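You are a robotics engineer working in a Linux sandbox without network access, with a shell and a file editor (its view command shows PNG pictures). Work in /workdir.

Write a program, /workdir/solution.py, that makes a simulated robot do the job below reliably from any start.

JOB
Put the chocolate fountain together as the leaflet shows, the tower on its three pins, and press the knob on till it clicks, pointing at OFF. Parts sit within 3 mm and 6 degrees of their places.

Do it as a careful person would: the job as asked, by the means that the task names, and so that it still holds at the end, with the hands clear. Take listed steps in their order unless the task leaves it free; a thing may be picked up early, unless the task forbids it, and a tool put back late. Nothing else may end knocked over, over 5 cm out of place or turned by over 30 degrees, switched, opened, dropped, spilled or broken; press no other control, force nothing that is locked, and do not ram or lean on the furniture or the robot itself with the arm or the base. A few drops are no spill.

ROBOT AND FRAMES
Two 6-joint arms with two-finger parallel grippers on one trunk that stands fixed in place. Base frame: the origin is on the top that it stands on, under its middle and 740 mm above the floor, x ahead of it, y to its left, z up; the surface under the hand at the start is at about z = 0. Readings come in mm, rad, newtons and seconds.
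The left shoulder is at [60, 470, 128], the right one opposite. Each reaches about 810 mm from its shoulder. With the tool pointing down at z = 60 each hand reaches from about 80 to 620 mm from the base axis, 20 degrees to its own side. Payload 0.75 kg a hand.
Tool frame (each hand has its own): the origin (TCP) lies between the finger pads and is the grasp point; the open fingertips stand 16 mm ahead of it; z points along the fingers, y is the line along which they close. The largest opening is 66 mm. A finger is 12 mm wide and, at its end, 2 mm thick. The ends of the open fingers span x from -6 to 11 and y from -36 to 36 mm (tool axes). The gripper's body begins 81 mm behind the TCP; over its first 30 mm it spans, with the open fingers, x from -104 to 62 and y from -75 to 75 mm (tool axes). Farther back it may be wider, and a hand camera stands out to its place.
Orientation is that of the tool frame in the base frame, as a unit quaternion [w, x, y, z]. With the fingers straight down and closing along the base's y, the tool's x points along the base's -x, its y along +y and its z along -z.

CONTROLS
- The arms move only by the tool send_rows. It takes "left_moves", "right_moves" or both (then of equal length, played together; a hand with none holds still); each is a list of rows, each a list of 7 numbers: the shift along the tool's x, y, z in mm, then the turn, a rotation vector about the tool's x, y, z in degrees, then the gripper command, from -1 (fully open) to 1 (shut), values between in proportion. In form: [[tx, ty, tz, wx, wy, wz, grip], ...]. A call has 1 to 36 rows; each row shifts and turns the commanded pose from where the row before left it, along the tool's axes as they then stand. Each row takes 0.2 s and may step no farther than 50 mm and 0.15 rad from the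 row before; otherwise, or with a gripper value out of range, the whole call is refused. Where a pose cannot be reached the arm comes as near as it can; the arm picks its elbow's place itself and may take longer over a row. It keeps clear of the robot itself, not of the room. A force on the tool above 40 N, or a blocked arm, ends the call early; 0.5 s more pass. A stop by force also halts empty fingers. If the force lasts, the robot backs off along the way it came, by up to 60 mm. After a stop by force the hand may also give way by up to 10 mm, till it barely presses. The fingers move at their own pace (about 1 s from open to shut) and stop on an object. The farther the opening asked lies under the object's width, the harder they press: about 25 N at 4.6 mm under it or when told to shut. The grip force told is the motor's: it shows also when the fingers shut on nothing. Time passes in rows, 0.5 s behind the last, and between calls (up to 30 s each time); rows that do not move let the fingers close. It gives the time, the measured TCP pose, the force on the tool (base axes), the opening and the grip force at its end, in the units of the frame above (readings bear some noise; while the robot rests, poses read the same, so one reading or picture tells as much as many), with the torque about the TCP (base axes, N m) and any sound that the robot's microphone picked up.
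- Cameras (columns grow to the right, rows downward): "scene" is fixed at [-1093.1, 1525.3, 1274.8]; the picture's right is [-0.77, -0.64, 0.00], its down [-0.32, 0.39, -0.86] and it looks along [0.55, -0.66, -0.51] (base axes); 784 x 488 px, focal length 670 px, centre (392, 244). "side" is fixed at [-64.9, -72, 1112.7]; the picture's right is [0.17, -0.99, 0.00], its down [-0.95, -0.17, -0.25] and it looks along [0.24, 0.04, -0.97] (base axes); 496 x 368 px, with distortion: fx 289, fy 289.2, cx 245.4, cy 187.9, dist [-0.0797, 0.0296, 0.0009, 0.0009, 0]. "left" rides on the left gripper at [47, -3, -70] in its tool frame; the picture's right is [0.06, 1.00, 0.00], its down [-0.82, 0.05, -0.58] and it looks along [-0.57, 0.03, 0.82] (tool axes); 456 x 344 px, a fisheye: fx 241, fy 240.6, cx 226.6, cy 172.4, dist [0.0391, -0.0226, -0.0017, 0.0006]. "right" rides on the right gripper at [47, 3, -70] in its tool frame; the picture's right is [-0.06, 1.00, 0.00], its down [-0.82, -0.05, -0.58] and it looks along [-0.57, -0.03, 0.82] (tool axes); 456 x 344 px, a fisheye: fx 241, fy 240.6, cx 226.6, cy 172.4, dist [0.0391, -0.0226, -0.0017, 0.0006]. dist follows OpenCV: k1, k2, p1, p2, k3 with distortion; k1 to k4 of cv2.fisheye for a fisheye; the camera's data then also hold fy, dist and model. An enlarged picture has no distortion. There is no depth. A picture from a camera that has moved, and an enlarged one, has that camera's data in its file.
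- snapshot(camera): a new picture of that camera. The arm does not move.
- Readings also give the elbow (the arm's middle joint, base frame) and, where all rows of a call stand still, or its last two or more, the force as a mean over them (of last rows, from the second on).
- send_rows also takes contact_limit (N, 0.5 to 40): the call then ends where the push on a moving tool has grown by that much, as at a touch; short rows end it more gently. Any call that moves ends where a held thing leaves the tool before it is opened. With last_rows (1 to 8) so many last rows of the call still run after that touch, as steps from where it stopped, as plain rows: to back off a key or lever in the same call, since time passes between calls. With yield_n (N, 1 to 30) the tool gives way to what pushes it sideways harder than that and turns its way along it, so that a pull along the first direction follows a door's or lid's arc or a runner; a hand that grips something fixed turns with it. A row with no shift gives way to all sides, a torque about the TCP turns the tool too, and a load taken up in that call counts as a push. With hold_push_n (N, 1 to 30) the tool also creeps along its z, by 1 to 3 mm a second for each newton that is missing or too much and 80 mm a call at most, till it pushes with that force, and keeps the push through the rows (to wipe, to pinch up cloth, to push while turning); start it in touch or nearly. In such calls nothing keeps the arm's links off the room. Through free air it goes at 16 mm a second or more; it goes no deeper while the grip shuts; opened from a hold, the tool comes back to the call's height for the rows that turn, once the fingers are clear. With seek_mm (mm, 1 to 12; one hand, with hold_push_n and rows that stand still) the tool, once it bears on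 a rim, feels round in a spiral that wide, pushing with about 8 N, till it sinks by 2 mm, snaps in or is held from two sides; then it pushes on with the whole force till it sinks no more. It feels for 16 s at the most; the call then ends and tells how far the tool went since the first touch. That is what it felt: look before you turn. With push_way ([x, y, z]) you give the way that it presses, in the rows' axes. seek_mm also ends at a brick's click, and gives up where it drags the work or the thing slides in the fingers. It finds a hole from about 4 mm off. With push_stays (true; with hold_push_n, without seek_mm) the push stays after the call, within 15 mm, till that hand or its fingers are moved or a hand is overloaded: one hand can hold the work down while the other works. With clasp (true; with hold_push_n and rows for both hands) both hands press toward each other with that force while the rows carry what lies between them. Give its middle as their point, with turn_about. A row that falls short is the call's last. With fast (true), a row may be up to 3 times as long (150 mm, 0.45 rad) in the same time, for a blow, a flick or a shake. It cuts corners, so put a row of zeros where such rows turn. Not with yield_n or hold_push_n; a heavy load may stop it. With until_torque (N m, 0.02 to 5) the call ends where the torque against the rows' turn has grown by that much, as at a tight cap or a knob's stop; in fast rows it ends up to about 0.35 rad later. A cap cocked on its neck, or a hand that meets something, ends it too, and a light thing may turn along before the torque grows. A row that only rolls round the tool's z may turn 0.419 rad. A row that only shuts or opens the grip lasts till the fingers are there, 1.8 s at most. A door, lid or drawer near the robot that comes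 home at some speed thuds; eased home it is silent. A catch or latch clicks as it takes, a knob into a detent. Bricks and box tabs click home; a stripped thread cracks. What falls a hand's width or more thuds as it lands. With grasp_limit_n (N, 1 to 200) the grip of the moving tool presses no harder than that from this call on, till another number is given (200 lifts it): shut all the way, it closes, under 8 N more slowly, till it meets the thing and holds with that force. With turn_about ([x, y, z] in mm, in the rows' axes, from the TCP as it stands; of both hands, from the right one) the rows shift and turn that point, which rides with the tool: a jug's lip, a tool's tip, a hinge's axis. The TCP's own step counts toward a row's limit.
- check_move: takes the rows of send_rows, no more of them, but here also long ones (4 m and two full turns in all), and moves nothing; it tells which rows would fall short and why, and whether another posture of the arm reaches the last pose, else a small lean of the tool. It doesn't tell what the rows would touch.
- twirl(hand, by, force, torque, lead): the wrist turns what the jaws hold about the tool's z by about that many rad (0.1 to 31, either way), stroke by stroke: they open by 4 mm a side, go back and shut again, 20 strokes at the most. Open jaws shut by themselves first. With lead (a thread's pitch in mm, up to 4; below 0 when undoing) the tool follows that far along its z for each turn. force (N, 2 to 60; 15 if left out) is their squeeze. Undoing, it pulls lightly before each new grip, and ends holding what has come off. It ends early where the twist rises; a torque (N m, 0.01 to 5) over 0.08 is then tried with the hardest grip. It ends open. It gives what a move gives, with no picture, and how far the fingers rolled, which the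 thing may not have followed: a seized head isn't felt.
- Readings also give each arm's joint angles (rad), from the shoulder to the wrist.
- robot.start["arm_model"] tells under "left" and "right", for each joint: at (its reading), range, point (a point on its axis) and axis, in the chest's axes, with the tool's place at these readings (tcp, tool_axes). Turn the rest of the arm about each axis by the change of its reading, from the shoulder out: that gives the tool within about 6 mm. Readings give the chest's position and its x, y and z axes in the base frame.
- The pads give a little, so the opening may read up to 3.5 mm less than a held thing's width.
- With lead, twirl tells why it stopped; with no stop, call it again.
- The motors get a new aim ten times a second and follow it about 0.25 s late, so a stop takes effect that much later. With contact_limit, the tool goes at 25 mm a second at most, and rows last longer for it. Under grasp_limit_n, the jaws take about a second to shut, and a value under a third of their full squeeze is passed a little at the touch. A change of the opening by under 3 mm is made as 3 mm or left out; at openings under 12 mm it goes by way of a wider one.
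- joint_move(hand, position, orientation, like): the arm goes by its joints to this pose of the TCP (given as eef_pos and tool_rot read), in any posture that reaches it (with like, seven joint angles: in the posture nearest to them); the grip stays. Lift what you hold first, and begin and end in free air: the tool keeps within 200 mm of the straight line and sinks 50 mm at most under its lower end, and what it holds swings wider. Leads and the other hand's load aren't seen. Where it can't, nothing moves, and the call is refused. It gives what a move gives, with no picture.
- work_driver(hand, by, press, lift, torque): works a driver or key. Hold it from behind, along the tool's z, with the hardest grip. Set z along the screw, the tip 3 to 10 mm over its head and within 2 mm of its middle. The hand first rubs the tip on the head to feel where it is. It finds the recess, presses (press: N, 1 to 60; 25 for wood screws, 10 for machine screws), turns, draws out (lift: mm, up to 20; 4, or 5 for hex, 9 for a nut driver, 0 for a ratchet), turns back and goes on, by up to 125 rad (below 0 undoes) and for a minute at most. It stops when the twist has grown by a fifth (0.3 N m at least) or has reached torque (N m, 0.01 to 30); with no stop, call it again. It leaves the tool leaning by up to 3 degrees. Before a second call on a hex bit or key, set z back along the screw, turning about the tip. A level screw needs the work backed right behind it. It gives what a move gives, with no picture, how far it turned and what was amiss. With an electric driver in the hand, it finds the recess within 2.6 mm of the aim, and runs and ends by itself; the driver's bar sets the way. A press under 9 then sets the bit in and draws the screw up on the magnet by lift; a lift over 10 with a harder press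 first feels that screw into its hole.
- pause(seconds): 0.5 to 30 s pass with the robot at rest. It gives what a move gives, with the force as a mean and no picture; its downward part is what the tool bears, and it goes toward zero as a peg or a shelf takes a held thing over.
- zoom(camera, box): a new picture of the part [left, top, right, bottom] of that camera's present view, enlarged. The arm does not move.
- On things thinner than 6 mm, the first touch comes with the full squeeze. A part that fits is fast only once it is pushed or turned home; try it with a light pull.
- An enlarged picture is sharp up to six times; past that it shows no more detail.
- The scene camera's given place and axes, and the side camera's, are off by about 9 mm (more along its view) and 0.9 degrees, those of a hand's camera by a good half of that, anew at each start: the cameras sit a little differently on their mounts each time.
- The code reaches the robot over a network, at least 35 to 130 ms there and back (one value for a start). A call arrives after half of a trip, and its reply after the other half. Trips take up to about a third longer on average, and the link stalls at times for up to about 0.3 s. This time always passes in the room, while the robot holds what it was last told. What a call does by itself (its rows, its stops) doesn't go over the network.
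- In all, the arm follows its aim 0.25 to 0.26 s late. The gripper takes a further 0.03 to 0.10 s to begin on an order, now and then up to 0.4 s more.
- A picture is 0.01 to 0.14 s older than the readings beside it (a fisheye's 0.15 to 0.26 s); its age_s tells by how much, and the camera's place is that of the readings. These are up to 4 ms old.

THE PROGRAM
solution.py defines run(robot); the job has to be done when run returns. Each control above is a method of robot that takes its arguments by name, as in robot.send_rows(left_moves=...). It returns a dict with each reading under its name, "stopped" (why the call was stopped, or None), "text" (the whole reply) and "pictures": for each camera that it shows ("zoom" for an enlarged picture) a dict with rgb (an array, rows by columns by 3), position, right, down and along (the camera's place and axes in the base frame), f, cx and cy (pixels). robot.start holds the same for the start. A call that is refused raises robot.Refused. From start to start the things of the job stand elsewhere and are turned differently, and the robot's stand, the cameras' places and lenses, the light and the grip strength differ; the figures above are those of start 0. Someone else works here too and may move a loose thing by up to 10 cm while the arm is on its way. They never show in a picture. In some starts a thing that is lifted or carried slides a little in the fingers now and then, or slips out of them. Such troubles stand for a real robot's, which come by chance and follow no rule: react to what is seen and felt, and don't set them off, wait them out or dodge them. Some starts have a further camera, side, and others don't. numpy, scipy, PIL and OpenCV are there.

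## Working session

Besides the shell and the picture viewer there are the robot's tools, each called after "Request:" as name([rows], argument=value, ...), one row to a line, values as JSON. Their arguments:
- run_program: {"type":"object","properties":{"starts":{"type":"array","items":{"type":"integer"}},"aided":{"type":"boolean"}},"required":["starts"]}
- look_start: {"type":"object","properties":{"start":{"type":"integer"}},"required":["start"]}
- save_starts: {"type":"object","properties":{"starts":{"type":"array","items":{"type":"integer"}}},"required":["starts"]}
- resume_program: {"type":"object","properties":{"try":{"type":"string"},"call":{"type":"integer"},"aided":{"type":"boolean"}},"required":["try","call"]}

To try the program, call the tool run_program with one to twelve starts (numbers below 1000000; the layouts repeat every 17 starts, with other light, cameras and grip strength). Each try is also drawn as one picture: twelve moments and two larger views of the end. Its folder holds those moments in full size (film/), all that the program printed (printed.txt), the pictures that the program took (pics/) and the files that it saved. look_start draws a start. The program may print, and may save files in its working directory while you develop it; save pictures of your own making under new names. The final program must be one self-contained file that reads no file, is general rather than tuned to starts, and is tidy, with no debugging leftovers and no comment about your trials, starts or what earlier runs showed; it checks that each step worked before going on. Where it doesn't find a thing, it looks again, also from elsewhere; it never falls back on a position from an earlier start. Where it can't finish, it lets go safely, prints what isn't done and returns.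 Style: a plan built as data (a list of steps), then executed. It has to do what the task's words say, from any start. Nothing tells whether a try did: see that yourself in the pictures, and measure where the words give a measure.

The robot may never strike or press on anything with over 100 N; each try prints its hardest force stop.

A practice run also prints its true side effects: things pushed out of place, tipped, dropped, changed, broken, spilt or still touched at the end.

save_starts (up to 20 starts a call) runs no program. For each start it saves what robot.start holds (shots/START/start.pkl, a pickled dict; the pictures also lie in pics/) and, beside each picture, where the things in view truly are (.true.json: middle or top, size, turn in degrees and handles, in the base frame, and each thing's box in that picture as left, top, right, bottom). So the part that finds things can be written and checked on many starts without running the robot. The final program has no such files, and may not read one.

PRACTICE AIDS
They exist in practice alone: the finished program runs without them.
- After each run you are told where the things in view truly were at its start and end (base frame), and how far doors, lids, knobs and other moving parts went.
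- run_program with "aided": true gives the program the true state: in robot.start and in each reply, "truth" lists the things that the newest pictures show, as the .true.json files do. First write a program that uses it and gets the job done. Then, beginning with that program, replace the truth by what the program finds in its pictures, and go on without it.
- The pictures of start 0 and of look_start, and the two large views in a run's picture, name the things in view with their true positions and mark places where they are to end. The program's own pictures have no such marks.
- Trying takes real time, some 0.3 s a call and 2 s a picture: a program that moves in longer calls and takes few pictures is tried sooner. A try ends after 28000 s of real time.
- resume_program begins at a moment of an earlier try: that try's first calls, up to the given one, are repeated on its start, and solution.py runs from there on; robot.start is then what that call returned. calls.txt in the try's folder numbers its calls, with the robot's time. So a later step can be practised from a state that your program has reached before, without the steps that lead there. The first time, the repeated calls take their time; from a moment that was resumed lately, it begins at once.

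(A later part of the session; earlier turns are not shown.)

Request:
run_program(starts=[645,646,647,648,649,650,651,652,653,654,655,656])

```text
start 645: the program ran to its end; ended at 840 s after 396 calls; force stops 0; side effects: none; picture: runs/051_start645/film.png
truly, at the start (base frame, mm): fountain basin middle [321.0, 444.0, 17.0], turned 50.0 degrees; fountain auger middle [506.0, 282.0, 92.0], turned -96.0 degrees; fountain tower middle [657.0, 294.0, 83.0], turned -160.0 degrees; large fountain tier middle [286.0, -42.0, 19.0], turned -120.0 degrees; middle fountain tier middle [468.0, -10.0, 17.0], turned -69.0 degrees; small fountain tier middle [276.0, -210.0, 15.0], turned 34.0 degrees; fountain crown middle [431.0, -144.0, 14.0], turned -134.0 degrees; fountain knob middle [117.0, 192.0, 9.0], turned -132.0 degrees; fountain base middle [373.0, 150.0, 45.0], turned -90.0 degrees; auger stand middle [506.0, 282.0, 13.0], turned -96.0 degrees; leaflet middle [664.0, -132.0, 133.0], turned -85.0 degrees
truly, at the end (base frame, mm): fountain basin middle [410.0, 150.0, 79.0], turned 30.0 degrees; fountain auger middle [410.0, 150.0, 152.0], turned -92.0 degrees; fountain tower middle [410.0, 151.0, 157.0], turned 149.0 degrees; large fountain tier middle [410.0, 151.0, 131.0], turned -100.0 degrees; middle fountain tier middle [411.0, 151.0, 171.0], turned -179.0 degrees; small fountain tier middle [410.0, 151.0, 207.0], turned 64.0 degrees; fountain crown middle [410.0, 151.0, 242.0], turned -124.0 degrees; fountain knob middle [298.0, 150.0, 39.0], turned -90.0 degrees
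middle tier: the middle tier is not where it was
The fountain is put together.

start 646: the program ran to its end; ended at 784 s after 388 calls; force stops 0; side effects: none; picture: runs/051_start646/film.png
truly, at the start (base frame, mm): fountain basin middle [373.0, 396.0, 17.0], turned -70.0 degrees; fountain auger middle [445.0, 225.0, 92.0], turned -90.0 degrees; fountain tower middle [553.0, 165.0, 83.0], turned 122.0 degrees; large fountain tier middle [159.0, -112.0, 19.0], turned -93.0 degrees; middle fountain tier middle [405.0, -104.0, 17.0], turned -99.0 degrees; small fountain tier middle [326.0, -229.0, 15.0], turned 85.0 degrees; fountain crown middle [73.0, -240.0, 14.0], turned -112.0 degrees; fountain knob middle [188.0, 212.0, 9.0], turned -153.0 degrees; fountain base middle [323.0, 100.0, 45.0], turned -90.0 degrees; leaflet middle [606.0, -175.0, 133.0], turned -86.0 degrees; auger stand middle [445.0, 225.0, 13.0], turned -90.0 degrees
truly, at the end (base frame, mm): fountain basin middle [359.0, 100.0, 79.0], turned -90.0 degrees; fountain auger middle [360.0, 100.0, 152.0], turned -90.0 degrees; fountain tower middle [359.0, 100.0, 157.0], turned 149.0 degrees; large fountain tier middle [359.0, 100.0, 131.0], turned -44.0 degrees; middle fountain tier middle [359.0, 100.0, 171.0], turned -99.0 degrees; small fountain tier middle [360.0, 101.0, 207.0], turned 29.0 degrees; fountain crown middle [359.0, 100.0, 242.0], turned 170.0 degrees; fountain knob middle [248.0, 100.0, 39.0], turned -89.0 degrees
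basin: the basin is not where it was
knob: the left arm cannot reach along its line
The fountain is put together.

start 647: the program ran to its end; ended at 767 s after 389 calls; force stops 0; side effects: none; picture: runs/051_start647/film.png
truly, at the start (base frame, mm): fountain basin middle [305.0, 447.0, 17.0], turned 149.0 degrees; fountain auger middle [395.0, 275.0, 92.0], turned -90.0 degrees; fountain tower middle [531.0, 248.0, 83.0], turned -102.0 degrees; large fountain tier middle [174.0, -37.0, 19.0], turned 173.0 degrees; middle fountain tier middle [327.0, -35.0, 17.0], turned -108.0 degrees; small fountain tier middle [96.0, -179.0, 15.0], turned -150.0 degrees; fountain crown middle [381.0, -180.0, 14.0], turned 70.0 degrees; fountain knob middle [66.0, 162.0, 9.0], turned -27.0 degrees; fountain base middle [273.0, 150.0, 45.0], turned -90.0 degrees; auger stand middle [395.0, 275.0, 13.0], turned -90.0 degrees; leaflet middle [558.0, -95.0, 133.0], turned -92.0 degrees
truly, at the end (base frame, mm): fountain basin middle [310.0, 150.0, 79.0], turned 150.0 degrees; fountain auger middle [310.0, 150.0, 152.0], turned -91.0 degrees; fountain tower middle [310.0, 150.0, 157.0], turned -90.0 degrees; large fountain tier middle [310.0, 150.0, 131.0], turned -167.0 degrees; middle fountain tier middle [310.0, 150.0, 171.0], turned -168.0 degrees; small fountain tier middle [311.0, 150.0, 207.0], turned 129.0 degrees; fountain crown middle [311.0, 150.0, 242.0], turned 40.0 degrees; fountain knob middle [198.0, 150.0, 39.0], turned -88.0 degrees
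The fountain is put together.

start 648: the program ran to its end; ended at 783 s after 411 calls; force stops 0; side effects: none; picture: runs/051_start648/film.png
truly, at the start (base frame, mm): fountain basin middle [280.0, 441.0, 17.0], turned 172.0 degrees; fountain auger middle [553.0, 274.0, 92.0], turned -115.0 degrees; fountain tower middle [459.0, 413.0, 83.0], turned 47.0 degrees; large fountain tier middle [313.0, -31.0, 19.0], turned -77.0 degrees; middle fountain tier middle [569.0, 140.0, 17.0], turned 106.0 degrees; small fountain tier middle [460.0, -11.0, 15.0], turned 57.0 degrees; fountain crown middle [452.0, -204.0, 14.0], turned 49.0 degrees; fountain knob middle [186.0, 228.0, 9.0], turned -91.0 degrees; fountain base middle [373.0, 150.0, 45.0], turned -90.0 degrees; auger stand middle [553.0, 274.0, 13.0], turned -115.0 degrees; leaflet middle [658.0, -216.0, 133.0], turned -86.0 degrees
truly, at the end (base frame, mm): fountain basin middle [409.0, 150.0, 79.0], turned 150.0 degrees; fountain auger middle [410.0, 150.0, 152.0], turned -90.0 degrees; fountain tower middle [409.0, 150.0, 157.0], turned 30.0 degrees; large fountain tier middle [409.0, 150.0, 131.0], turned -47.0 degrees; middle fountain tier middle [408.0, 151.0, 171.0], turned 146.0 degrees; small fountain tier middle [409.0, 150.0, 207.0], turned 57.0 degrees; fountain crown middle [409.0, 150.0, 242.0], turned 79.0 degrees; fountain knob middle [298.0, 150.0, 39.0], turned -87.0 degrees
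The fountain is put together.

start 649: the program ran to its end; ended at 928 s after 455 calls; force stops 0; side effects: none; picture: runs/051_start649/film.png
truly, at the start (base frame, mm): fountain basin middle [191.0, 312.0, 17.0], turned 172.0 degrees; fountain auger middle [356.0, 250.0, 92.0], turned -70.0 degrees; fountain tower middle [448.0, 374.0, 83.0], turned 73.0 degrees; large fountain tier middle [144.0, -57.0, 19.0], turned 173.0 degrees; middle fountain tier middle [289.0, -104.0, 17.0], turned -77.0 degrees; small fountain tier middle [-6.0, -144.0, 15.0], turned 162.0 degrees; fountain crown middle [116.0, -331.0, 14.0], turned 98.0 degrees; fountain knob middle [47.0, 212.0, 9.0], turned 50.0 degrees; auger stand middle [356.0, 250.0, 13.0], turned -70.0 degrees; fountain base middle [223.0, 100.0, 45.0], turned -90.0 degrees; leaflet middle [514.0, -267.0, 133.0], turned -87.0 degrees
truly, at the end (base frame, mm): fountain basin middle [260.0, 101.0, 79.0], turned 148.0 degrees; fountain auger middle [259.0, 101.0, 152.0], turned -94.0 degrees; fountain tower middle [260.0, 100.0, 157.0], turned 29.0 degrees; large fountain tier middle [260.0, 100.0, 131.0], turned 122.0 degrees; middle fountain tier middle [260.0, 100.0, 171.0], turned -116.0 degrees; small fountain tier middle [260.0, 101.0, 207.0], turned 100.0 degrees; fountain crown middle [260.0, 101.0, 242.0], turned -14.0 degrees; fountain knob middle [368.0, 469.0, 9.0], turned 80.0 degrees; leaflet middle [514.0, -267.0, 133.0], turned -87.0 degrees
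basin: the basin is not where it was
knob: the left arm cannot reach along its line
knob: the left arm cannot reach along its line
knob: the left arm cannot reach along its line
knob: the left arm cannot reach along its line
knob: the left arm cannot reach along its line
knob: the left arm cannot reach along its line
knob: the left arm cannot reach along its line
knob: the left arm cannot reach along its line
knob: the left arm cannot reach along its line
knob: the left arm cannot reach along its line
Giving up: the knob does not come to its place
Not in place: knob

start 650: the program ran to its end; ended at 872 s after 434 calls; force stops 0; side effects: none; picture: runs/051_start650/film.png
truly, at the start (base frame, mm): fountain basin middle [282.0, 432.0, 17.0], turned -32.0 degrees; fountain auger middle [577.0, 204.0, 92.0], turned -92.0 degrees; fountain tower middle [674.0, 424.0, 83.0], turned -24.0 degrees; large fountain tier middle [305.0, -65.0, 19.0], turned -7.0 degrees; middle fountain tier middle [456.0, -13.0, 17.0], turned 86.0 degrees; small fountain tier middle [343.0, -207.0, 15.0], turned 37.0 degrees; fountain crown middle [492.0, -183.0, 14.0], turned -151.0 degrees; fountain knob middle [579.0, 322.0, 9.0], turned 177.0 degrees; fountain base middle [373.0, 150.0, 45.0], turned -90.0 degrees; auger stand middle [577.0, 204.0, 13.0], turned -92.0 degrees; leaflet middle [662.0, -108.0, 133.0], turned -87.0 degrees
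truly, at the end (base frame, mm): fountain basin middle [411.0, 150.0, 79.0], turned -90.0 degrees; fountain auger middle [410.0, 150.0, 152.0], turned -90.0 degrees; fountain tower middle [410.0, 149.0, 157.0], turned -90.0 degrees; large fountain tier middle [410.0, 149.0, 131.0], turned 44.0 degrees; middle fountain tier middle [411.0, 150.0, 171.0], turned 35.0 degrees; small fountain tier middle [411.0, 149.0, 207.0], turned 36.0 degrees; fountain crown middle [410.0, 149.0, 242.0], turned -103.0 degrees; fountain knob middle [298.0, 150.0, 39.0], turned -90.0 degrees
large tier: the left arm stopped short: stopped in row 11 (left hand): the held thing left the tool; the commanded pose is now the measured one
knob: the knob is not where it was
The fountain is put together.

start 651: the program ran to its end; ended at 726 s after 379 calls; force stops 0; side effects: none; picture: runs/051_start651/film.png
truly, at the start (base frame, mm): fountain basin middle [263.0, 433.0, 17.0], turned -55.0 degrees; fountain auger middle [520.0, 287.0, 92.0], turned -75.0 degrees; fountain tower middle [485.0, 465.0, 83.0], turned -117.0 degrees; large fountain tier middle [291.0, -9.0, 19.0], turned -83.0 degrees; middle fountain tier middle [437.0, -29.0, 17.0], turned -96.0 degrees; small fountain tier middle [250.0, -164.0, 15.0], turned -123.0 degrees; fountain crown middle [417.0, -172.0, 14.0], turned -37.0 degrees; fountain knob middle [193.0, 195.0, 9.0], turned -65.0 degrees; fountain base middle [373.0, 150.0, 45.0], turned -90.0 degrees; leaflet middle [655.0, -208.0, 133.0], turned -97.0 degrees; auger stand middle [520.0, 287.0, 13.0], turned -75.0 degrees
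truly, at the end (base frame, mm): fountain basin middle [409.0, 150.0, 79.0], turned -90.0 degrees; fountain auger middle [410.0, 150.0, 152.0], turned -90.0 degrees; fountain tower middle [409.0, 150.0, 157.0], turned -90.0 degrees; large fountain tier middle [409.0, 150.0, 131.0], turned -84.0 degrees; middle fountain tier middle [409.0, 151.0, 171.0], turned -147.0 degrees; small fountain tier middle [409.0, 150.0, 207.0], turned -74.0 degrees; fountain crown middle [409.0, 150.0, 242.0], turned -15.0 degrees; fountain knob middle [298.0, 150.0, 39.0], turned -91.0 degrees
The fountain is put together.

start 652: the program ran to its end; ended at 752 s after 376 calls; force stops 0; side effects: none; picture: runs/051_start652/film.png
truly, at the start (base frame, mm): fountain basin middle [287.0, 464.0, 17.0], turned 5.0 degrees; fountain auger middle [557.0, 157.0, 92.0], turned -53.0 degrees; fountain tower middle [606.0, 478.0, 83.0], turned 3.0 degrees; large fountain tier middle [362.0, -17.0, 19.0], turned -8.0 degrees; middle fountain tier middle [499.0, -98.0, 17.0], turned -89.0 degrees; small fountain tier middle [229.0, -178.0, 15.0], turned -9.0 degrees; fountain crown middle [401.0, -240.0, 14.0], turned 54.0 degrees; fountain knob middle [196.0, 254.0, 9.0], turned -53.0 degrees; fountain base middle [373.0, 150.0, 45.0], turned -90.0 degrees; auger stand middle [557.0, 157.0, 13.0], turned -53.0 degrees; leaflet middle [669.0, -150.0, 133.0], turned -90.0 degrees
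truly, at the end (base frame, mm): fountain basin middle [411.0, 150.0, 79.0], turned 30.0 degrees; fountain auger middle [410.0, 150.0, 152.0], turned -90.0 degrees; fountain tower middle [411.0, 150.0, 157.0], turned -90.0 degrees; large fountain tier middle [411.0, 150.0, 131.0], turned -48.0 degrees; middle fountain tier middle [411.0, 150.0, 171.0], turned -100.0 degrees; small fountain tier middle [412.0, 150.0, 207.0], turned 30.0 degrees; fountain crown middle [411.0, 149.0, 242.0], turned 124.0 degrees; fountain knob middle [298.0, 150.0, 39.0], turned -90.0 degrees
The fountain is put together.

start 653: the program ran to its end; ended at 785 s after 407 calls; force stops 0; side effects: none; picture: runs/051_start653/film.png
truly, at the start (base frame, mm): fountain basin middle [259.0, 402.0, 17.0], turned 9.0 degrees; fountain auger middle [557.0, 247.0, 92.0], turned -76.0 degrees; fountain tower middle [539.0, 370.0, 83.0], turned -85.0 degrees; large fountain tier middle [237.0, -37.0, 19.0], turned 141.0 degrees; middle fountain tier middle [440.0, -71.0, 17.0], turned 82.0 degrees; small fountain tier middle [336.0, -231.0, 15.0], turned 155.0 degrees; fountain crown middle [447.0, -257.0, 14.0], turned 2.0 degrees; fountain knob middle [161.0, 219.0, 9.0], turned 3.0 degrees; fountain base middle [373.0, 150.0, 45.0], turned -90.0 degrees; auger stand middle [557.0, 247.0, 13.0], turned -76.0 degrees; leaflet middle [636.0, -62.0, 133.0], turned -91.0 degrees
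truly, at the end (base frame, mm): fountain basin middle [411.0, 150.0, 79.0], turned 30.0 degrees; fountain auger middle [410.0, 150.0, 152.0], turned -90.0 degrees; fountain tower middle [411.0, 149.0, 157.0], turned -90.0 degrees; large fountain tier middle [411.0, 149.0, 131.0], turned -164.0 degrees; middle fountain tier middle [411.0, 149.0, 171.0], turned 88.0 degrees; small fountain tier middle [411.0, 149.0, 207.0], turned -170.0 degrees; fountain crown middle [412.0, 149.0, 242.0], turned 52.0 degrees; fountain knob middle [298.0, 150.0, 39.0], turned -90.0 degrees
The fountain is put together.

start 654: the program ran to its end; ended at 771 s after 387 calls; force stops 0; side effects: none; picture: runs/051_start654/film.png
truly, at the start (base frame, mm): fountain basin middle [297.0, 272.0, 17.0], turned -6.0 degrees; fountain auger middle [454.0, 179.0, 92.0], turned -90.0 degrees; fountain tower middle [584.0, 180.0, 83.0], turned -122.0 degrees; large fountain tier middle [246.0, -159.0, 19.0], turned -12.0 degrees; middle fountain tier middle [395.0, -212.0, 17.0], turned -98.0 degrees; small fountain tier middle [136.0, -335.0, 15.0], turned 138.0 degrees; fountain crown middle [451.0, -333.0, 14.0], turned -25.0 degrees; fountain knob middle [108.0, 145.0, 9.0], turned -96.0 degrees; fountain base middle [323.0, 0.0, 45.0], turned -90.0 degrees; auger stand middle [454.0, 179.0, 13.0], turned -90.0 degrees; leaflet middle [622.0, -271.0, 133.0], turned -94.0 degrees
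truly, at the end (base frame, mm): fountain basin middle [360.0, 1.0, 79.0], turned 30.0 degrees; fountain auger middle [360.0, 0.0, 152.0], turned -90.0 degrees; fountain tower middle [360.0, 1.0, 157.0], turned 150.0 degrees; large fountain tier middle [360.0, 1.0, 131.0], turned -40.0 degrees; middle fountain tier middle [360.0, 1.0, 171.0], turned -109.0 degrees; small fountain tier middle [360.0, 1.0, 207.0], turned 7.0 degrees; fountain crown middle [360.0, 1.0, 242.0], turned -26.0 degrees; fountain knob middle [248.0, 0.0, 39.0], turned -90.0 degrees
The fountain is put together.

start 655: the program ran to its end; ended at 781 s after 394 calls; force stops 0; side effects: none; picture: runs/051_start655/film.png
truly, at the start (base frame, mm): fountain basin middle [277.0, 436.0, 17.0], turned -90.0 degrees; fountain auger middle [479.0, 297.0, 92.0], turned -91.0 degrees; fountain tower middle [617.0, 357.0, 83.0], turned -11.0 degrees; large fountain tier middle [160.0, -4.0, 19.0], turned 15.0 degrees; middle fountain tier middle [459.0, -1.0, 17.0], turned 11.0 degrees; small fountain tier middle [321.0, -219.0, 15.0], turned 133.0 degrees; fountain crown middle [494.0, -153.0, 14.0], turned 164.0 degrees; fountain knob middle [176.0, 237.0, 9.0], turned 101.0 degrees; fountain base middle [373.0, 150.0, 45.0], turned -90.0 degrees; auger stand middle [479.0, 297.0, 13.0], turned -91.0 degrees; leaflet middle [673.0, -138.0, 133.0], turned -93.0 degrees
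truly, at the end (base frame, mm): fountain basin middle [410.0, 150.0, 79.0], turned -91.0 degrees; fountain auger middle [410.0, 150.0, 152.0], turned -90.0 degrees; fountain tower middle [409.0, 150.0, 157.0], turned -90.0 degrees; large fountain tier middle [409.0, 150.0, 131.0], turned 74.0 degrees; middle fountain tier middle [410.0, 150.0, 171.0], turned -50.0 degrees; small fountain tier middle [410.0, 150.0, 207.0], turned 132.0 degrees; fountain crown middle [410.0, 150.0, 242.0], turned -166.0 degrees; fountain knob middle [298.0, 150.0, 39.0], turned -91.0 degrees
The fountain is put together.

start 656: the program ran to its end; ended at 810 s after 403 calls; force stops 0; side effects: none; picture: runs/051_start656/film.png
truly, at the start (base frame, mm): fountain basin middle [253.0, 362.0, 17.0], turned -90.0 degrees; fountain auger middle [427.0, 292.0, 92.0], turned -80.0 degrees; fountain tower middle [426.0, 461.0, 83.0], turned -135.0 degrees; large fountain tier middle [173.0, -22.0, 19.0], turned 25.0 degrees; middle fountain tier middle [478.0, 127.0, 17.0], turned -11.0 degrees; small fountain tier middle [152.0, -226.0, 15.0], turned -14.0 degrees; fountain crown middle [286.0, -219.0, 14.0], turned 146.0 degrees; fountain knob middle [124.0, 320.0, 9.0], turned 69.0 degrees; leaflet middle [572.0, -200.0, 133.0], turned -87.0 degrees; auger stand middle [427.0, 292.0, 13.0], turned -80.0 degrees; fountain base middle [273.0, 150.0, 45.0], turned -90.0 degrees
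truly, at the end (base frame, mm): fountain basin middle [310.0, 151.0, 79.0], turned -90.0 degrees; fountain auger middle [310.0, 150.0, 152.0], turned -89.0 degrees; fountain tower middle [309.0, 150.0, 157.0], turned 150.0 degrees; large fountain tier middle [309.0, 150.0, 131.0], turned 45.0 degrees; middle fountain tier middle [309.0, 150.0, 171.0], turned 19.0 degrees; small fountain tier middle [310.0, 151.0, 207.0], turned -84.0 degrees; fountain crown middle [310.0, 150.0, 242.0], turned 71.0 degrees; fountain knob middle [198.0, 150.0, 39.0], turned -90.0 degrees
knob: the left arm cannot reach along its line
The fountain is put together.
```

View /workdir/runs/051_start649/film.png

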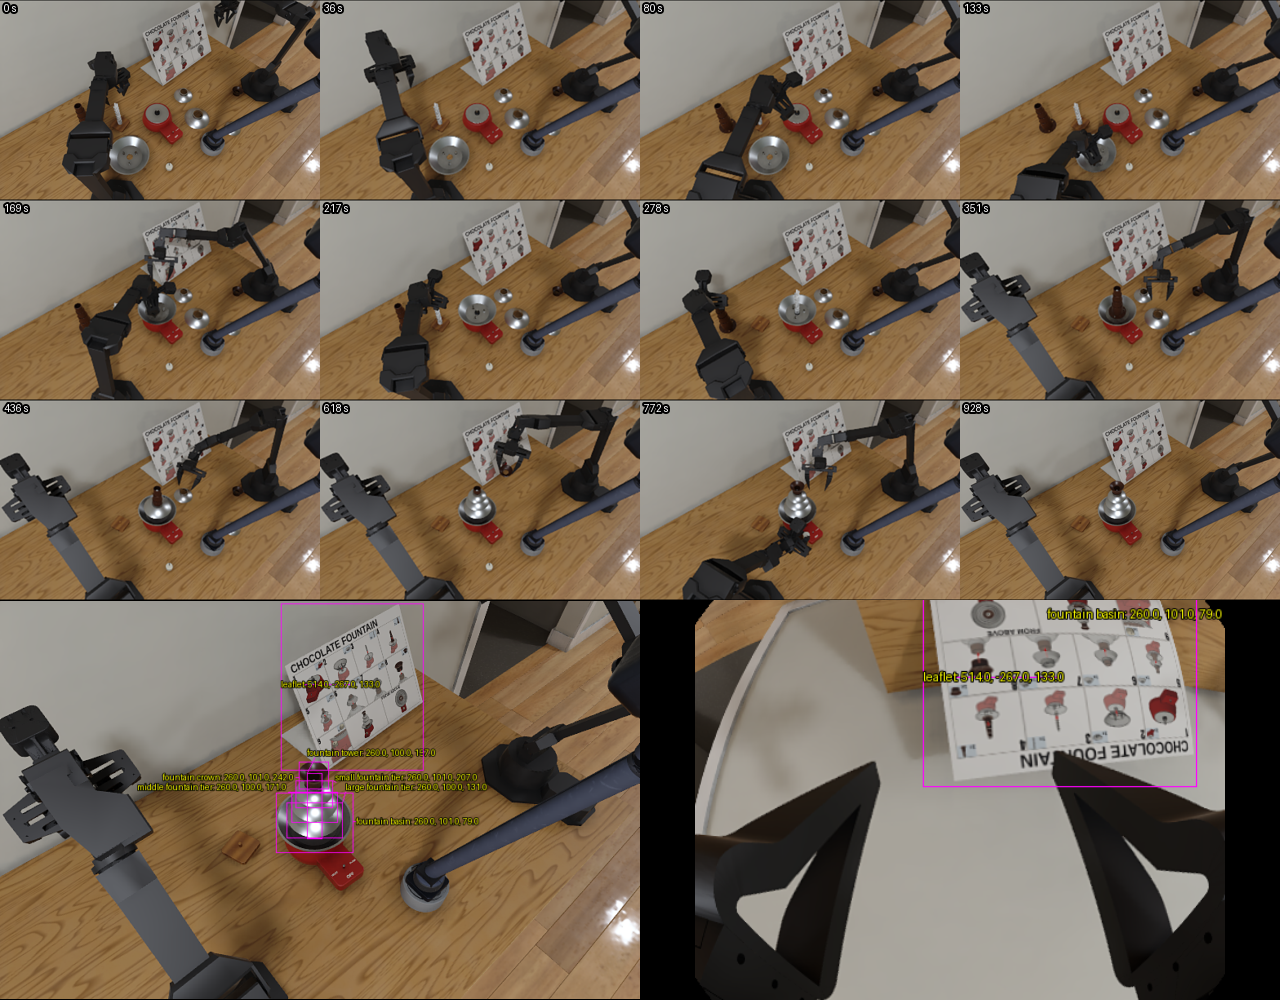

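```bash
cd /workdir; tail -110 runs/051_start649/calls.txt | cut -c1-200; cat src/e_arm.py
```

```text
346 705.6 s zoom
347 709.3 s send_rows
348 709.4 s zoom
349 709.7 s zoom
350 711.3 s send_rows
351 715.2 s send_rows
352 715.3 s zoom
353 715.4 s zoom
354 724.5 s send_rows
355 729.3 s send_rows
356 730.7 s send_rows
357 730.7 s zoom
358 733.8 s send_rows
359 733.9 s zoom
360 736.6 s send_rows
361 738.0 s send_rows
362 738.0 s zoom
363 739.5 s send_rows
364 742.9 s send_rows
365 743.0 s zoom
366 752.2 s send_rows
367 760.0 s send_rows
368 764.3 s send_rows
369 772.2 s send_rows
370 772.9 s send_rows
371 773.0 s zoom
372 773.6 s zoom
373 773.9 s zoom
374 777.4 s send_rows
375 777.4 s zoom
376 778.1 s zoom
377 778.4 s zoom
378 780.4 s send_rows
379 782.5 s send_rows
380 784.5 s send_rows
381 784.6 s zoom
382 785.1 s zoom
383 785.4 s zoom
384 787.3 s send_rows
385 787.4 s zoom
386 788.0 s zoom
387 788.3 s zoom
388 791.0 s send_rows
389 792.4 s send_rows
390 795.8 s send_rows
391 795.8 s zoom
392 796.1 s zoom
393 796.4 s zoom
394 805.4 s send_rows
395 806.1 s send_rows
396 808.3 s send_rows
397 809.5 s send_rows
398 809.5 s zoom
399 812.2 s send_rows
400 812.3 s zoom
401 814.8 s send_rows
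402 816.1 s send_rows
403 817.5 s send_rows
404 818.9 s send_rows
405 819.0 s zoom
406 820.5 s send_rows
407 821.8 s send_rows
408 823.2 s send_rows
409 823.3 s zoom
410 823.7 s zoom
411 826.5 s send_rows
412 826.5 s zoom
413 829.2 s send_rows
414 829.3 s zoom
415 831.2 s pause
416 831.3 s zoom
417 835.4 s zoom
418 837.2 s pause
419 837.3 s zoom
420 841.0 s zoom
421 842.9 s pause
422 843.0 s zoom
423 847.0 s zoom
424 848.9 s pause
425 849.0 s zoom
426 853.1 s zoom
427 855.0 s pause
428 855.1 s zoom
429 859.4 s zoom
430 861.3 s pause
431 861.4 s zoom
432 865.8 s zoom
433 867.7 s pause
434 867.7 s zoom
435 872.2 s zoom
436 874.1 s pause
437 874.2 s zoom
438 879.5 s zoom
439 881.4 s pause
440 881.4 s zoom
441 886.1 s zoom
442 888.0 s pause
443 888.0 s zoom
444 897.2 s send_rows
445 904.9 s send_rows
446 907.5 s send_rows
447 907.6 s zoom
448 911.5 s send_rows
449 911.6 s zoom
450 913.6 s send_rows
451 917.6 s send_rows
452 917.7 s zoom
453 918.1 s zoom
454 926.0 s send_rows
455 927.7 s send_rows
# ----------------------------------------------------------------------------------------------
# An arm's links, in a frame at its shoulder
# ----------------------------------------------------------------------------------------------

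SIDES = ("left", "right")
OTHER = {"left": "right", "right": "left"}
UPPER_ARM, FOREARM, HAND = np.array([60.0, 0.0, 300.0]), 299.7, 199.7
JOINTS_LOW = np.array([-1.31, -1.2, 0.45, -1.9, 0.2, -2.9])     # clear of stops, body and singular postures
JOINTS_HIGH = np.array([1.31, 1.17, 2.85, 1.9, 2.13, 2.9])
BACKWARD_LOW = np.array([-1.31, -1.2, 0.45, -1.0, -1.2, -2.9])  # the same with the wrist bent backward
BACKWARD_HIGH = np.array([1.31, 1.17, 3.0, 1.0, -0.2, 2.9])
JOINT_LEVERS = np.array([450.0, 450.0, 400.0, 150.0, 200.0, 60.0])
OVERREACH = 0.04                                                # by so much these limits may be passed at need
FULLY_OPEN = 65.9


def links(joints):
    """The joints' axes, a point on each, and the tool's pose."""
    waist = rot_z(joints[0])
    elbow = waist @ rot_y(joints[1]) @ UPPER_ARM
    forearm = waist @ rot_y(joints[1] + joints[2] - np.pi / 2)
    wrist = elbow + FOREARM * forearm[:, 0]
    bent = forearm @ rot_x(joints[3]) @ rot_y(joints[4])
    tool = bent @ rot_x(joints[5]) @ rot_y(np.pi / 2)
    axes = np.array([UP, waist[:, 1], waist[:, 1], forearm[:, 0], bent[:, 1], bent[:, 0]])
    points = np.array([0 * UP, 0 * UP, elbow, wrist, wrist, wrist])
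    return axes, points, frame(wrist + HAND * tool[:, 2], tool)


def solve_joints(tool):
    """The joints for a tool pose, elbow up. The wrist bends backward only where that saves it half a roll."""
    wrist = tool[:3, 3] - HAND * tool[:3, 2]
    upper = norm(UPPER_ARM)
    far = np.clip(norm(wrist), 50, upper + FOREARM - 1e-6)
    rise = np.arctan2(wrist[2], np.hypot(wrist[0], wrist[1]))
    waist = heading(wrist)
    elbow_rise = rise + np.arccos((upper ** 2 + far ** 2 - FOREARM ** 2) / (2 * upper * far))
    shoulder = np.arctan2(UPPER_ARM[2], UPPER_ARM[0]) - elbow_rise
    pitch = np.arccos((FOREARM ** 2 + far ** 2 - upper ** 2) / (2 * FOREARM * far)) - rise
    w = (rot_z(waist) @ rot_y(pitch)).T @ tool[:3, :3] @ rot_y(-np.pi / 2)
    roll, bend, spin = np.arctan2(w[1, 0], -w[2, 0]), np.arccos(np.clip(w[0, 0], -1, 1)), np.arctan2(w[0, 1], w[0, 2])
    if abs(roll) > 2:
        roll, bend, spin = wrap(roll + np.pi), -bend, wrap(spin + np.pi)
    return np.array([waist, shoulder, pitch - shoulder + np.pi / 2, roll, bend, spin])


def limits(joints):
    return (JOINTS_LOW, JOINTS_HIGH) if joints[4] > 0 else (BACKWARD_LOW, BACKWARD_HIGH)


def leeway(joints):
    """How far each joint is from its limits."""
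    low, high = limits(joints)
    return np.minimum(joints - low, high - joints)


def strain(joints):
    """How awkward a posture is; infinite beyond the joints' limits."""
    room = leeway(joints)
    if room.min() < 0:
        return np.inf
    nearness = np.exp(-room / 0.15) + np.exp(-room / 0.03)
    return nearness.sum() + 0.1 * joints[3] ** 2 + 0.05 * joints[5] ** 2 + 4 * (joints[4] < 0)


def pointing(azimuth, tilt):
    """Tool axes with the fingers leaning from straight down toward an azimuth, and closing level."""
    return rot_z(azimuth) @ rot_y(np.pi - tilt)


def finger_balls(gap):
    """Small balls (x, y, z, radius) along the fingers' edges, in the tool's frame."""
    depths = [15, 6, -4, -15, -26, -38, -50, -63, -76]
    sections = [np.interp(depths, [-76, -45, -26, 16], edge) for edge in
                ([-28, -28, -15, 0.8], [22, 30, 17, 8.8], [5, 5, 5, 0.8], [23, 23, 19, 0.8])]
    return np.array([(x, side * (gap / 2 + y), z, 1.0) for z, x0, x1, y0, y1 in zip(depths, *sections)
                     for x in (x0, x1) for y in (y0, y1) for side in (-1, 1)])


HAND_BALLS = np.array([*((0, y, -100, 23) for y in range(-57, 58, 19)), (48, 0, -82, 20), (30, 0, -98, 20),
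                       (-45, 0, -118, 26), (-80, -12, -128, 30), (-80, 12, -128, 30),
                       (0, 0, -135, 40), (0, 0, -168, 38), (0, 0, -200, 42)], float)


def arm_balls(shoulder, joints, tool_balls):
    """Balls that hold the arm, followed by those that ride with its tool, in the base frame."""
    _, points, tool = links(joints)
    elbow, wrist = points[2], points[3]
    centres = np.vstack([np.outer([0.3, 0.55, 0.8, 1], elbow), elbow + np.outer(np.arange(1, 6) / 6, wrist - elbow),
                         apply(tool, tool_balls[:, :3])])
    return np.column_stack([apply(shoulder, centres), np.concatenate([[50, 40, 45, 55, 50, 45, 38, 38, 38], tool_balls[:, 3]])])
```

```bash
cd /workdir; cat src/g_motion.py src/m_grasps.py
```

```text
# ----------------------------------------------------------------------------------------------
# Moving the arms. Their joints are soft and stick, so each is led by what it would lag.
# ----------------------------------------------------------------------------------------------

OPEN, SHUT = -1.0, 1.0
ROWS_PER_CALL = 36
LANDING_NOISE = rad(0.35)
STIFFNESS = 1000 * np.array([100, 245, 400, 60, 130, 25])     # of the joints, in N mm a radian
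ROW_UNITS = np.repeat([1, 180 / np.pi], 3)


class Trouble(Exception):
    """Something did not go as planned."""


def read_pose(reply, side):
    w, x, y, z = reply[side + "_tool_rot"]
    return frame(reply[side + "_eef_pos"], Rotation.from_quat([x, y, z, w]).as_matrix())


def expected_lag(joints):
    """How far the joints sag from their command, and how wide their friction's dead band is."""
    load = np.hypot(*links(joints)[1][3, :2]) / 500
    return rad([0, 0.9 * load - 0.1, 0.25, 0, 0.05, 0]), rad([0.1, 0.5 + 0.5 * load, 0.35, 0.1, 0.2, 0.15])


class Arms:
    """Sends joint paths as rows and keeps the world's joint readings up to date."""

    def __init__(self, robot, world):
        self.robot, self.world, self.reply = robot, world, robot.start
        self.aim, self.shoulder = {}, {}
        self.grip = dict.fromkeys(SIDES, OPEN)
        self.extra_lead = {side: np.zeros((2, 6)) for side in SIDES}
        self.aim_unsure = set(SIDES)
        self.clicked = False        # whether the knob was last heard to snap on, not to pop off
        for side in SIDES:
            picture, tool = robot.start["pictures"][side], read_pose(robot.start, side)
            shoulder = np.add(robot.start["chest position"], robot.start["arm_model"][side]["point"][1])
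            axes = Rotation.from_matrix(np.column_stack([picture[k] for k in ("right", "down", "along")])).as_matrix()
            self.aim[side], self.shoulder[side] = tool, frame(shoulder)
            world.add_arm(side, shoulder, self.read_joints(side), inv(tool) @ frame(picture["position"], axes))

    def read_joints(self, side):
        return solve_joints(inv(self.shoulder[side]) @ read_pose(self.reply, side))

    def gap(self, side):
        return self.reply[side + "_finger_gap"]

    def take(self, reply):
        sounds = str(reply.get("heard"))
        if "snap" in sounds or "pop" in sounds:
            self.clicked = sounds.rfind("snap") > sounds.rfind("pop")
        if "left_eef_pos" in reply:
            self.reply = reply
            for side in SIDES:
                self.world.move_arm(side, self.read_joints(side))
        return reply

    def command(self, side, joints, ways):
        """The pose to command so that joints moving in these ways (-1, 0, 1) come to these readings."""
        sag, band = expected_lag(joints)
        down, up = self.extra_lead[side]
        lead = (up + down) / 2 - sag + ways * np.maximum(band + (up - down) / 2, 0)
        return self.shoulder[side] @ links(joints + lead)[2]

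    def send(self, side, poses, **options):
        rows, aim = [], self.aim[side]
        for pose in poses:
            step = six_of(inv(aim) @ pose)
            parts = int(max(norm(step[:3]) / 48, norm(step[3:]) / 0.145)) + 1
            for k in range(parts):
                row = np.round(six_of(inv(aim) @ pose) / (parts - k) * ROW_UNITS, 1)
                aim = aim @ nudge(row / ROW_UNITS)
                rows.append([*row.tolist(), self.grip[side]])
        for first in range(0, len(rows), ROWS_PER_CALL):
            reply = self.take(self.robot.send_rows(**{side + "_moves": rows[first:first + ROWS_PER_CALL]}, **options))
            cut_short = reply["stopped"] or next((key for key in reply if "out of reach" in key), None)
            if cut_short:
                self.aim[side] = read_pose(reply, side)
                self.aim_unsure.add(side)
                raise Trouble(f"the {side} arm stopped short: {cut_short}")
        self.aim[side] = aim

    def follow(self, side, path, learning):
        """Goes through joint readings, one to a row, and then eases the lead off."""
        path = np.vstack([self.world.joints[side], path])
        needed = np.abs(path - path[0]).max(0) * JOINT_LEVERS > 0.3
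        ways = np.sign(np.diff(path, axis=0)) * needed
        rows = [(path[0], ways[0]), *zip(path[1:], ways), (path[-1], ways[-1]), (path[-1], np.zeros(6))]
        self.send(side, [self.command(side, *row) for row in rows])
        log("follow", side, data=dict(side=side, path=path, ways=ways[-1], read=self.world.joints[side], aim=solve_joints(inv(self.shoulder[side]) @ self.aim[side]), lead=self.extra_lead[side].copy(), held=[n for n, p in self.world.parent.items() if p == side and n in BULKS]))
        missed = np.clip(path[-1] - self.world.joints[side], -0.02, 0.02)
        missed = learning * (missed - np.clip(missed, -LANDING_NOISE, LANDING_NOISE) * [0.7, 0.4, 0.5, 0.8, 0.7, 0.8])
        self.extra_lead[side] += missed * np.array([ways[-1] < 0, ways[-1] > 0])

    def swing(self, side, stops, pace):
        """Goes by straight lines of the joints through some stops, at up to so many mm a row."""
        stops = np.vstack([self.world.joints[side], stops])
        run = np.concatenate([[0], np.cumsum(norm(np.diff(stops, axis=0) * [450, 450, 400, 280, 280, 280], axis=1) + 1e-6)])
        count = int(1.4 * run[-1] / pace) + 3
        speed = np.minimum(1, np.sin((np.arange(count) + 0.5) / count * np.pi) * 1.5)
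        reached = np.cumsum(speed) / speed.sum() * run[-1]
        self.extra_lead[side] *= 0.8
        self.follow(side, np.column_stack([np.interp(reached, run, column) for column in stops.T]), 0.7)

    def glide(self, side, goal, pace=6.0, learning=0.9):
        """Takes the tool along a straight line to a true pose, at so many mm a row."""
        start = self.world.pose(side)
        step = six_of(inv(start) @ goal)
        count = int(max(norm(step[:3]), 200 * norm(step[3:])) / pace) + 1
        shares = np.concatenate([np.arange(1, count), [count - 0.25] * (count > 1), [count]]) / count
        path = np.array([self.world.joints_for(side, start @ nudge(share * step)) for share in shares])
        now = self.world.joints[side]
        least = np.minimum(-OVERREACH, leeway(now) - 0.01)
        if any((leeway(joints) < least).any() or joints[4] * now[4] < 0 for joints in path):
            raise Trouble(f"the {side} arm cannot reach along its line")
        self.follow(side, path, learning)

    def miss(self, side, goal, point):
        """How far a point that rides with the tool is from where the goal would put it."""
        return apply(goal, point) - apply(self.world.pose(side), point)

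    def trim(self, side, goal, point=TIP, within=0.4, tries=6):
        """Glides to a pose again and again till a point of the tool is there."""
        for _ in range(tries):
            askew = norm(rotvec(inv(goal) @ self.world.pose(side)))
            if norm(self.miss(side, goal, point) * [1, 1, 0.4]) < within and askew < 0.015:
                return
            self.glide(side, goal)

    def push(self, side, force):
        """Presses straight down for a moment: each joint is led as far as its share of the force bends it."""
        joints = self.world.joints[side]
        axes, points, tool = links(joints)
        bend = np.cross(axes, apply(tool, TIP) - points) @ (-force * UP) / STIFFNESS
        ways = np.sign(bend) * (np.abs(bend) > 0.002)
        shares = (0.25, 0.5, 0.75, 1, 1, 1, 1, 0.6, 0.2, 0)
        self.send(side, [self.command(side, joints + share * bend, ways * (share > 0)) for share in shares])

    def seek(self, side, force, width):
        """Presses down, feeling round for a hole, till the tool sinks no more."""
        rows = [[0, 0, 0, 0, 0, 0, self.grip[side]]] * 8
        way = self.world.pose(side)[:3, :3].T @ -UP
        self.take(self.robot.send_rows(**{side + "_moves": rows}, hold_push_n=force, push_way=way.tolist(), seek_mm=width))
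        self.aim[side] = read_pose(self.reply, side)
        self.aim_unsure.add(side)

    def set_grip(self, side, grip):
        self.grip[side] = grip
        self.send(side, [self.aim[side]] * 3)

    def open_to(self, side, gap):
        self.set_grip(side, float(1 - 2 * gap / FULLY_OPEN))

    def regain_aim(self, side):
        """After a stop the commanded pose is not known exactly; a move by the joints sets it anew."""
        if side in self.aim_unsure:
            pose = self.command(side, self.world.joints[side], np.zeros(6))
            x, y, z, w = Rotation.from_matrix(pose[:3, :3]).as_quat().tolist()
            with suppress(self.robot.Refused):
                self.take(self.robot.joint_move(hand=side, position=pose[:3, 3].tolist(), orientation=[w, x, y, z],
                                                like=self.reply[side + "_joint angles"]))
                self.aim[side] = pose
            self.aim_unsure.remove(side)
# ----------------------------------------------------------------------------------------------
# Choosing a hand and a grasp with which a part can be taken and also set down
# ----------------------------------------------------------------------------------------------

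PAD = TIP - 4 * UP                  # the point of the tool that comes to a part's axis
LIFT = 45.0
RELAY_COST = 5.0

# A hold: the height and width at which the pads close, how much wider they open, and the tilts of the hand
# in degrees, the best liked first. It is tried from so many sides and needs so much room.
Hold = namedtuple("Hold", "height width margin tilts sides room", defaults=(ANY, 9.0))
HOLDS = {
    "basin": [Hold(18.5, 59.1, 7, (10, 0, 20, -10, -20))],
    "auger": [Hold(130.0, 21.0, 22, (20, 30, 10, 40, 50))],
    "tower": [Hold(152.0, 30.7, 22, (30, 40, 20, 50, 60)), Hold(119.0, 36.9, 22, (40, 50, 60))],
    "large tier": [Hold(34.5, 51.0, 15, (40, 35, 45, 50, -40, -50))],
    "middle tier": [Hold(30.5, 45.0, 20, (35, 30, 40, 45, 50, -40, -50))],
    "small tier": [Hold(26.5, 39.0, 22, (25, 15, 35, 45, 50, -30, -45))],
    "crown": [Hold(25.0, 58.0, 8, (20, 10, 30, 40, 50, -30))],
    "knob": [Hold(11.5, 28.6, 12, (25, 35, -15, 20, -25, -10, 45, -5))],
}
MIDDLE_HOLDS = {"auger": [Hold(95.0, 21.0, 22, ())], "tower": [Hold(81.0, 42.6, 20, ())]}   # where they do not swing
LYING_HOLDS = {name: [hold._replace(tilts=(50, 60, 45, 70, 80, 90, -50, -60, -70, -80), room=11.0)
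                      for hold in MIDDLE_HOLDS.get(name, []) + holds[:1]] for name, holds in HOLDS.items()}
CRAMPED_HOLDS = {"knob": [Hold(11.5, 28.6, 5, (57, 55), 180, 4.0)]}     # from the side, under the basin's rim

Grasp = namedtuple("Grasp", "side pose width opening room dislike")     # the pose is the tool's, in the part's frame
Move = namedtuple("Move", "cost grasp onto seat")                       # onto None is the table


def grasps(name, holds):
    """The basin is held across two of its pins, every other part across its axis."""
    for k, hold in enumerate(holds):
        if name == "basin":
            lines = [(polar(-PIN_CIRCLE / 2, pin), pin + flip) for pin in THIRDS for flip in (0, np.pi)]
        else:
            lines = [(0 * UP, azimuth) for azimuth in around(hold.sides)]
        for (i, tilt), (middle, azimuth) in product(enumerate(hold.tilts), lines):
            axes = pointing(azimuth, rad(tilt))
            pose = frame(middle + hold.height * UP - axes @ PAD, axes)
            if min((block.distance(apply(pose, HAND_BALLS[:, :3])) - HAND_BALLS[:, 3]).min() for block in BULKS[name]) > 4:
                opening = min(FULLY_OPEN, hold.width + hold.margin)
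                yield from (Grasp(side, pose, hold.width, opening, hold.room, 0.25 * i + 0.5 * k) for side in SIDES)


def behind(tool, distance=55.0):
    return shifted(tool, -distance * tool[:3, 2])


def hover(tool):
    """The pose from which the open hand comes to a part on the table."""
    return shifted(behind(tool), 25 * UP)


class Chooser:
    """Plans a part's next move: to its seat if one grasp will do, else to a spot on the table where it is taken anew.

    Tool poses that have been tried before are liked less.
    """

    def __init__(self, world, step, held, tried=()):
        self.world, self.step, self.tried, self.known = world, step, tried, {}
        self.rooms = {side: Room(world, side, without=[step.part], other_postures=[HOME]) for side in SIDES}
        self.grasps = list(grasps(step.part, (LYING_HOLDS[step.part] if world.lies(step.part) else []) + HOLDS[step.part]))
        self.seats = seats(step) + [upright(step.seat, rad(yaw)) for yaw in (-1.5, 1.5, -3, 3) if held and step.clicks]
        self.goals = [world.pose(step.onto) @ seat for seat in self.seats]
        if step.part in CRAMPED_HOLDS and np.isinf(self.rates(self.goals[:1], step.height, behind)).all():
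            self.grasps += [grasp for grasp in grasps(step.part, CRAMPED_HOLDS[step.part])
                            if self.rate(grasp, self.goals[0] @ grasp.pose, step.height, behind) < np.inf]
        if held:
            self.grasps.append(held._replace(pose=inv(world.local[step.part])))
            self.taking = np.append(np.full(len(self.grasps) - 1, np.inf), 0)
        else:
            rise, away = (step.height, behind) if world.parent[step.part] else (LIFT, hover)
            self.taking = self.rates([world.pose(step.part)], rise, away)[0]

    def rate(self, grasp, tool, rise, away):
        """The awkwardness of the postures at a grasp, away from it and up by a rise; infinite if they don't work."""
        key = (grasp.side, grasp.room, rise, *tool[:3].round(2).ravel().tolist())
            postures, cost = [], 0.0
            for each in (tool, away(tool), shifted(tool, rise / 2 * UP), shifted(tool, rise * UP)):
                if cost < np.inf:
                    postures.append(self.world.joints_for(grasp.side, each))
                    cost = max(cost, strain(postures[-1]))
            if cost < np.inf:
                spare = self.rooms[grasp.side].working_room(postures, grasp.opening) - grasp.room
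                cost += 3 * np.exp(-spare / 6) if spare > 0 else np.inf
                cost += sum(np.exp(-norm(six_of(inv(each) @ tool) * ROW_UNITS) / 15) for each in self.tried)
            self.known[key] = cost + grasp.dislike / 2

    def rates(self, poses, rise, away, among=None):
        """A table of ratings, by the part's pose and the grasp."""
        return np.array([[self.rate(grasp, pose @ grasp.pose, rise, away) if among is None or among[k] else np.inf
                          for k, grasp in enumerate(self.grasps)] for pose in poses])

    def best(self, costs, onto, places):
        place, grasp = np.unravel_index(costs.argmin(), costs.shape)
        return Move(costs.min(), self.grasps[grasp], onto, places[place])

    def sides(self, usable):
        return {self.grasps[k].side for k in np.flatnonzero(usable)}

    def spots(self, sides):
        """Free spots on the table, first those that these hands reach with ease."""
        points = np.mgrid[120:560:35, -330:500:35, 0:1].reshape(3, -1).T.astype(float)
        room = self.rooms["left"]
        free = np.min([room.free(points + height * UP, room.obstacles + room.feet) for height in (10, 40, 80, 130)], axis=0)
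        free -= footprint(self.step.part)
        start = self.world.pose(self.step.part)[:3, 3]

        def effort(side, point):
            outward = heading(point - self.world.local[side + " shoulder"][:3, 3])
            return min(strain(self.world.joints_for(side, frame(point + 30 * UP, pointing(outward, rad(tilt))))) + tilt / 40
                       for tilt in (0, 20, 40))

        costs = [sum(min((effort(side, point) for side in group), default=0) for group in sides) + 4 * np.exp(-each / 50)
                 + 0.003 * norm(point - start) if each > 30 else np.inf for point, each in zip(points, free)]
        chosen = []
        for k in np.argsort(costs):
            if costs[k] < np.inf and all(norm(points[k] - other) > 60 for other in chosen):
                chosen.append(points[k])
                yield points[k]

    def set_aside(self):
        """The move that stands the part on the table; if the hand cannot come so low, it is let go a little above."""
        usable = np.isfinite(self.taking)
        for gap, spot in product((0, 5, 10, 20, 30), islice(self.spots([self.sides(usable)]), 8)):
            stands = [upright(spot + gap * UP, yaw) for yaw in around(ANY)]
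            move = self.best(self.taking + self.rates(stands, LIFT, hover, usable), None, stands)
            if move.cost < np.inf:
                return move
        raise Trouble(f"no hand can move the {self.step.part}")

    def choose(self, by_table=False):
        step, start = self.step, self.world.pose(self.step.part)
        askew = np.array([[40 * abs(wrap(yaw_of(seat), 2 * np.pi / step.turns))] for seat in self.seats])
        turning = np.array([[0.05 * abs(wrap(yaw_of(inv(start) @ goal)))] for goal in self.goals])
        setting = self.rates(self.goals, step.height, behind) + askew
        best = self.best(self.taking + setting + turning + (np.inf if by_table else 0), step.onto, self.seats)
        setting = setting.min(0)
        ends = [np.isfinite(self.taking), np.isfinite(setting)]
        floor = self.taking.min() + setting.min() + RELAY_COST * (4 if step.part == "auger" else 1)
        for spot in islice(self.spots([self.sides(end) for end in ends]), 6):
            if best.cost < floor + 3 or floor == np.inf:
                break
            stands = [upright(spot, yaw) for yaw in around(ANY)]
            standing = self.rates(stands, LIFT, hover, ends[0] | ends[1])
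            onward = (standing + setting).min(1, keepdims=True) + floor - self.taking.min() - setting.min()
            best = min(best, self.best(self.taking + standing + onward, None, stands), key=lambda move: move.cost)
        if best.cost < np.inf:
            return best
        if self.world.parent[step.part] in SIDES or self.world.lies(step.part):
            return self.set_aside()
        raise Trouble(f"no hand can bring the {step.part} to its place")
```

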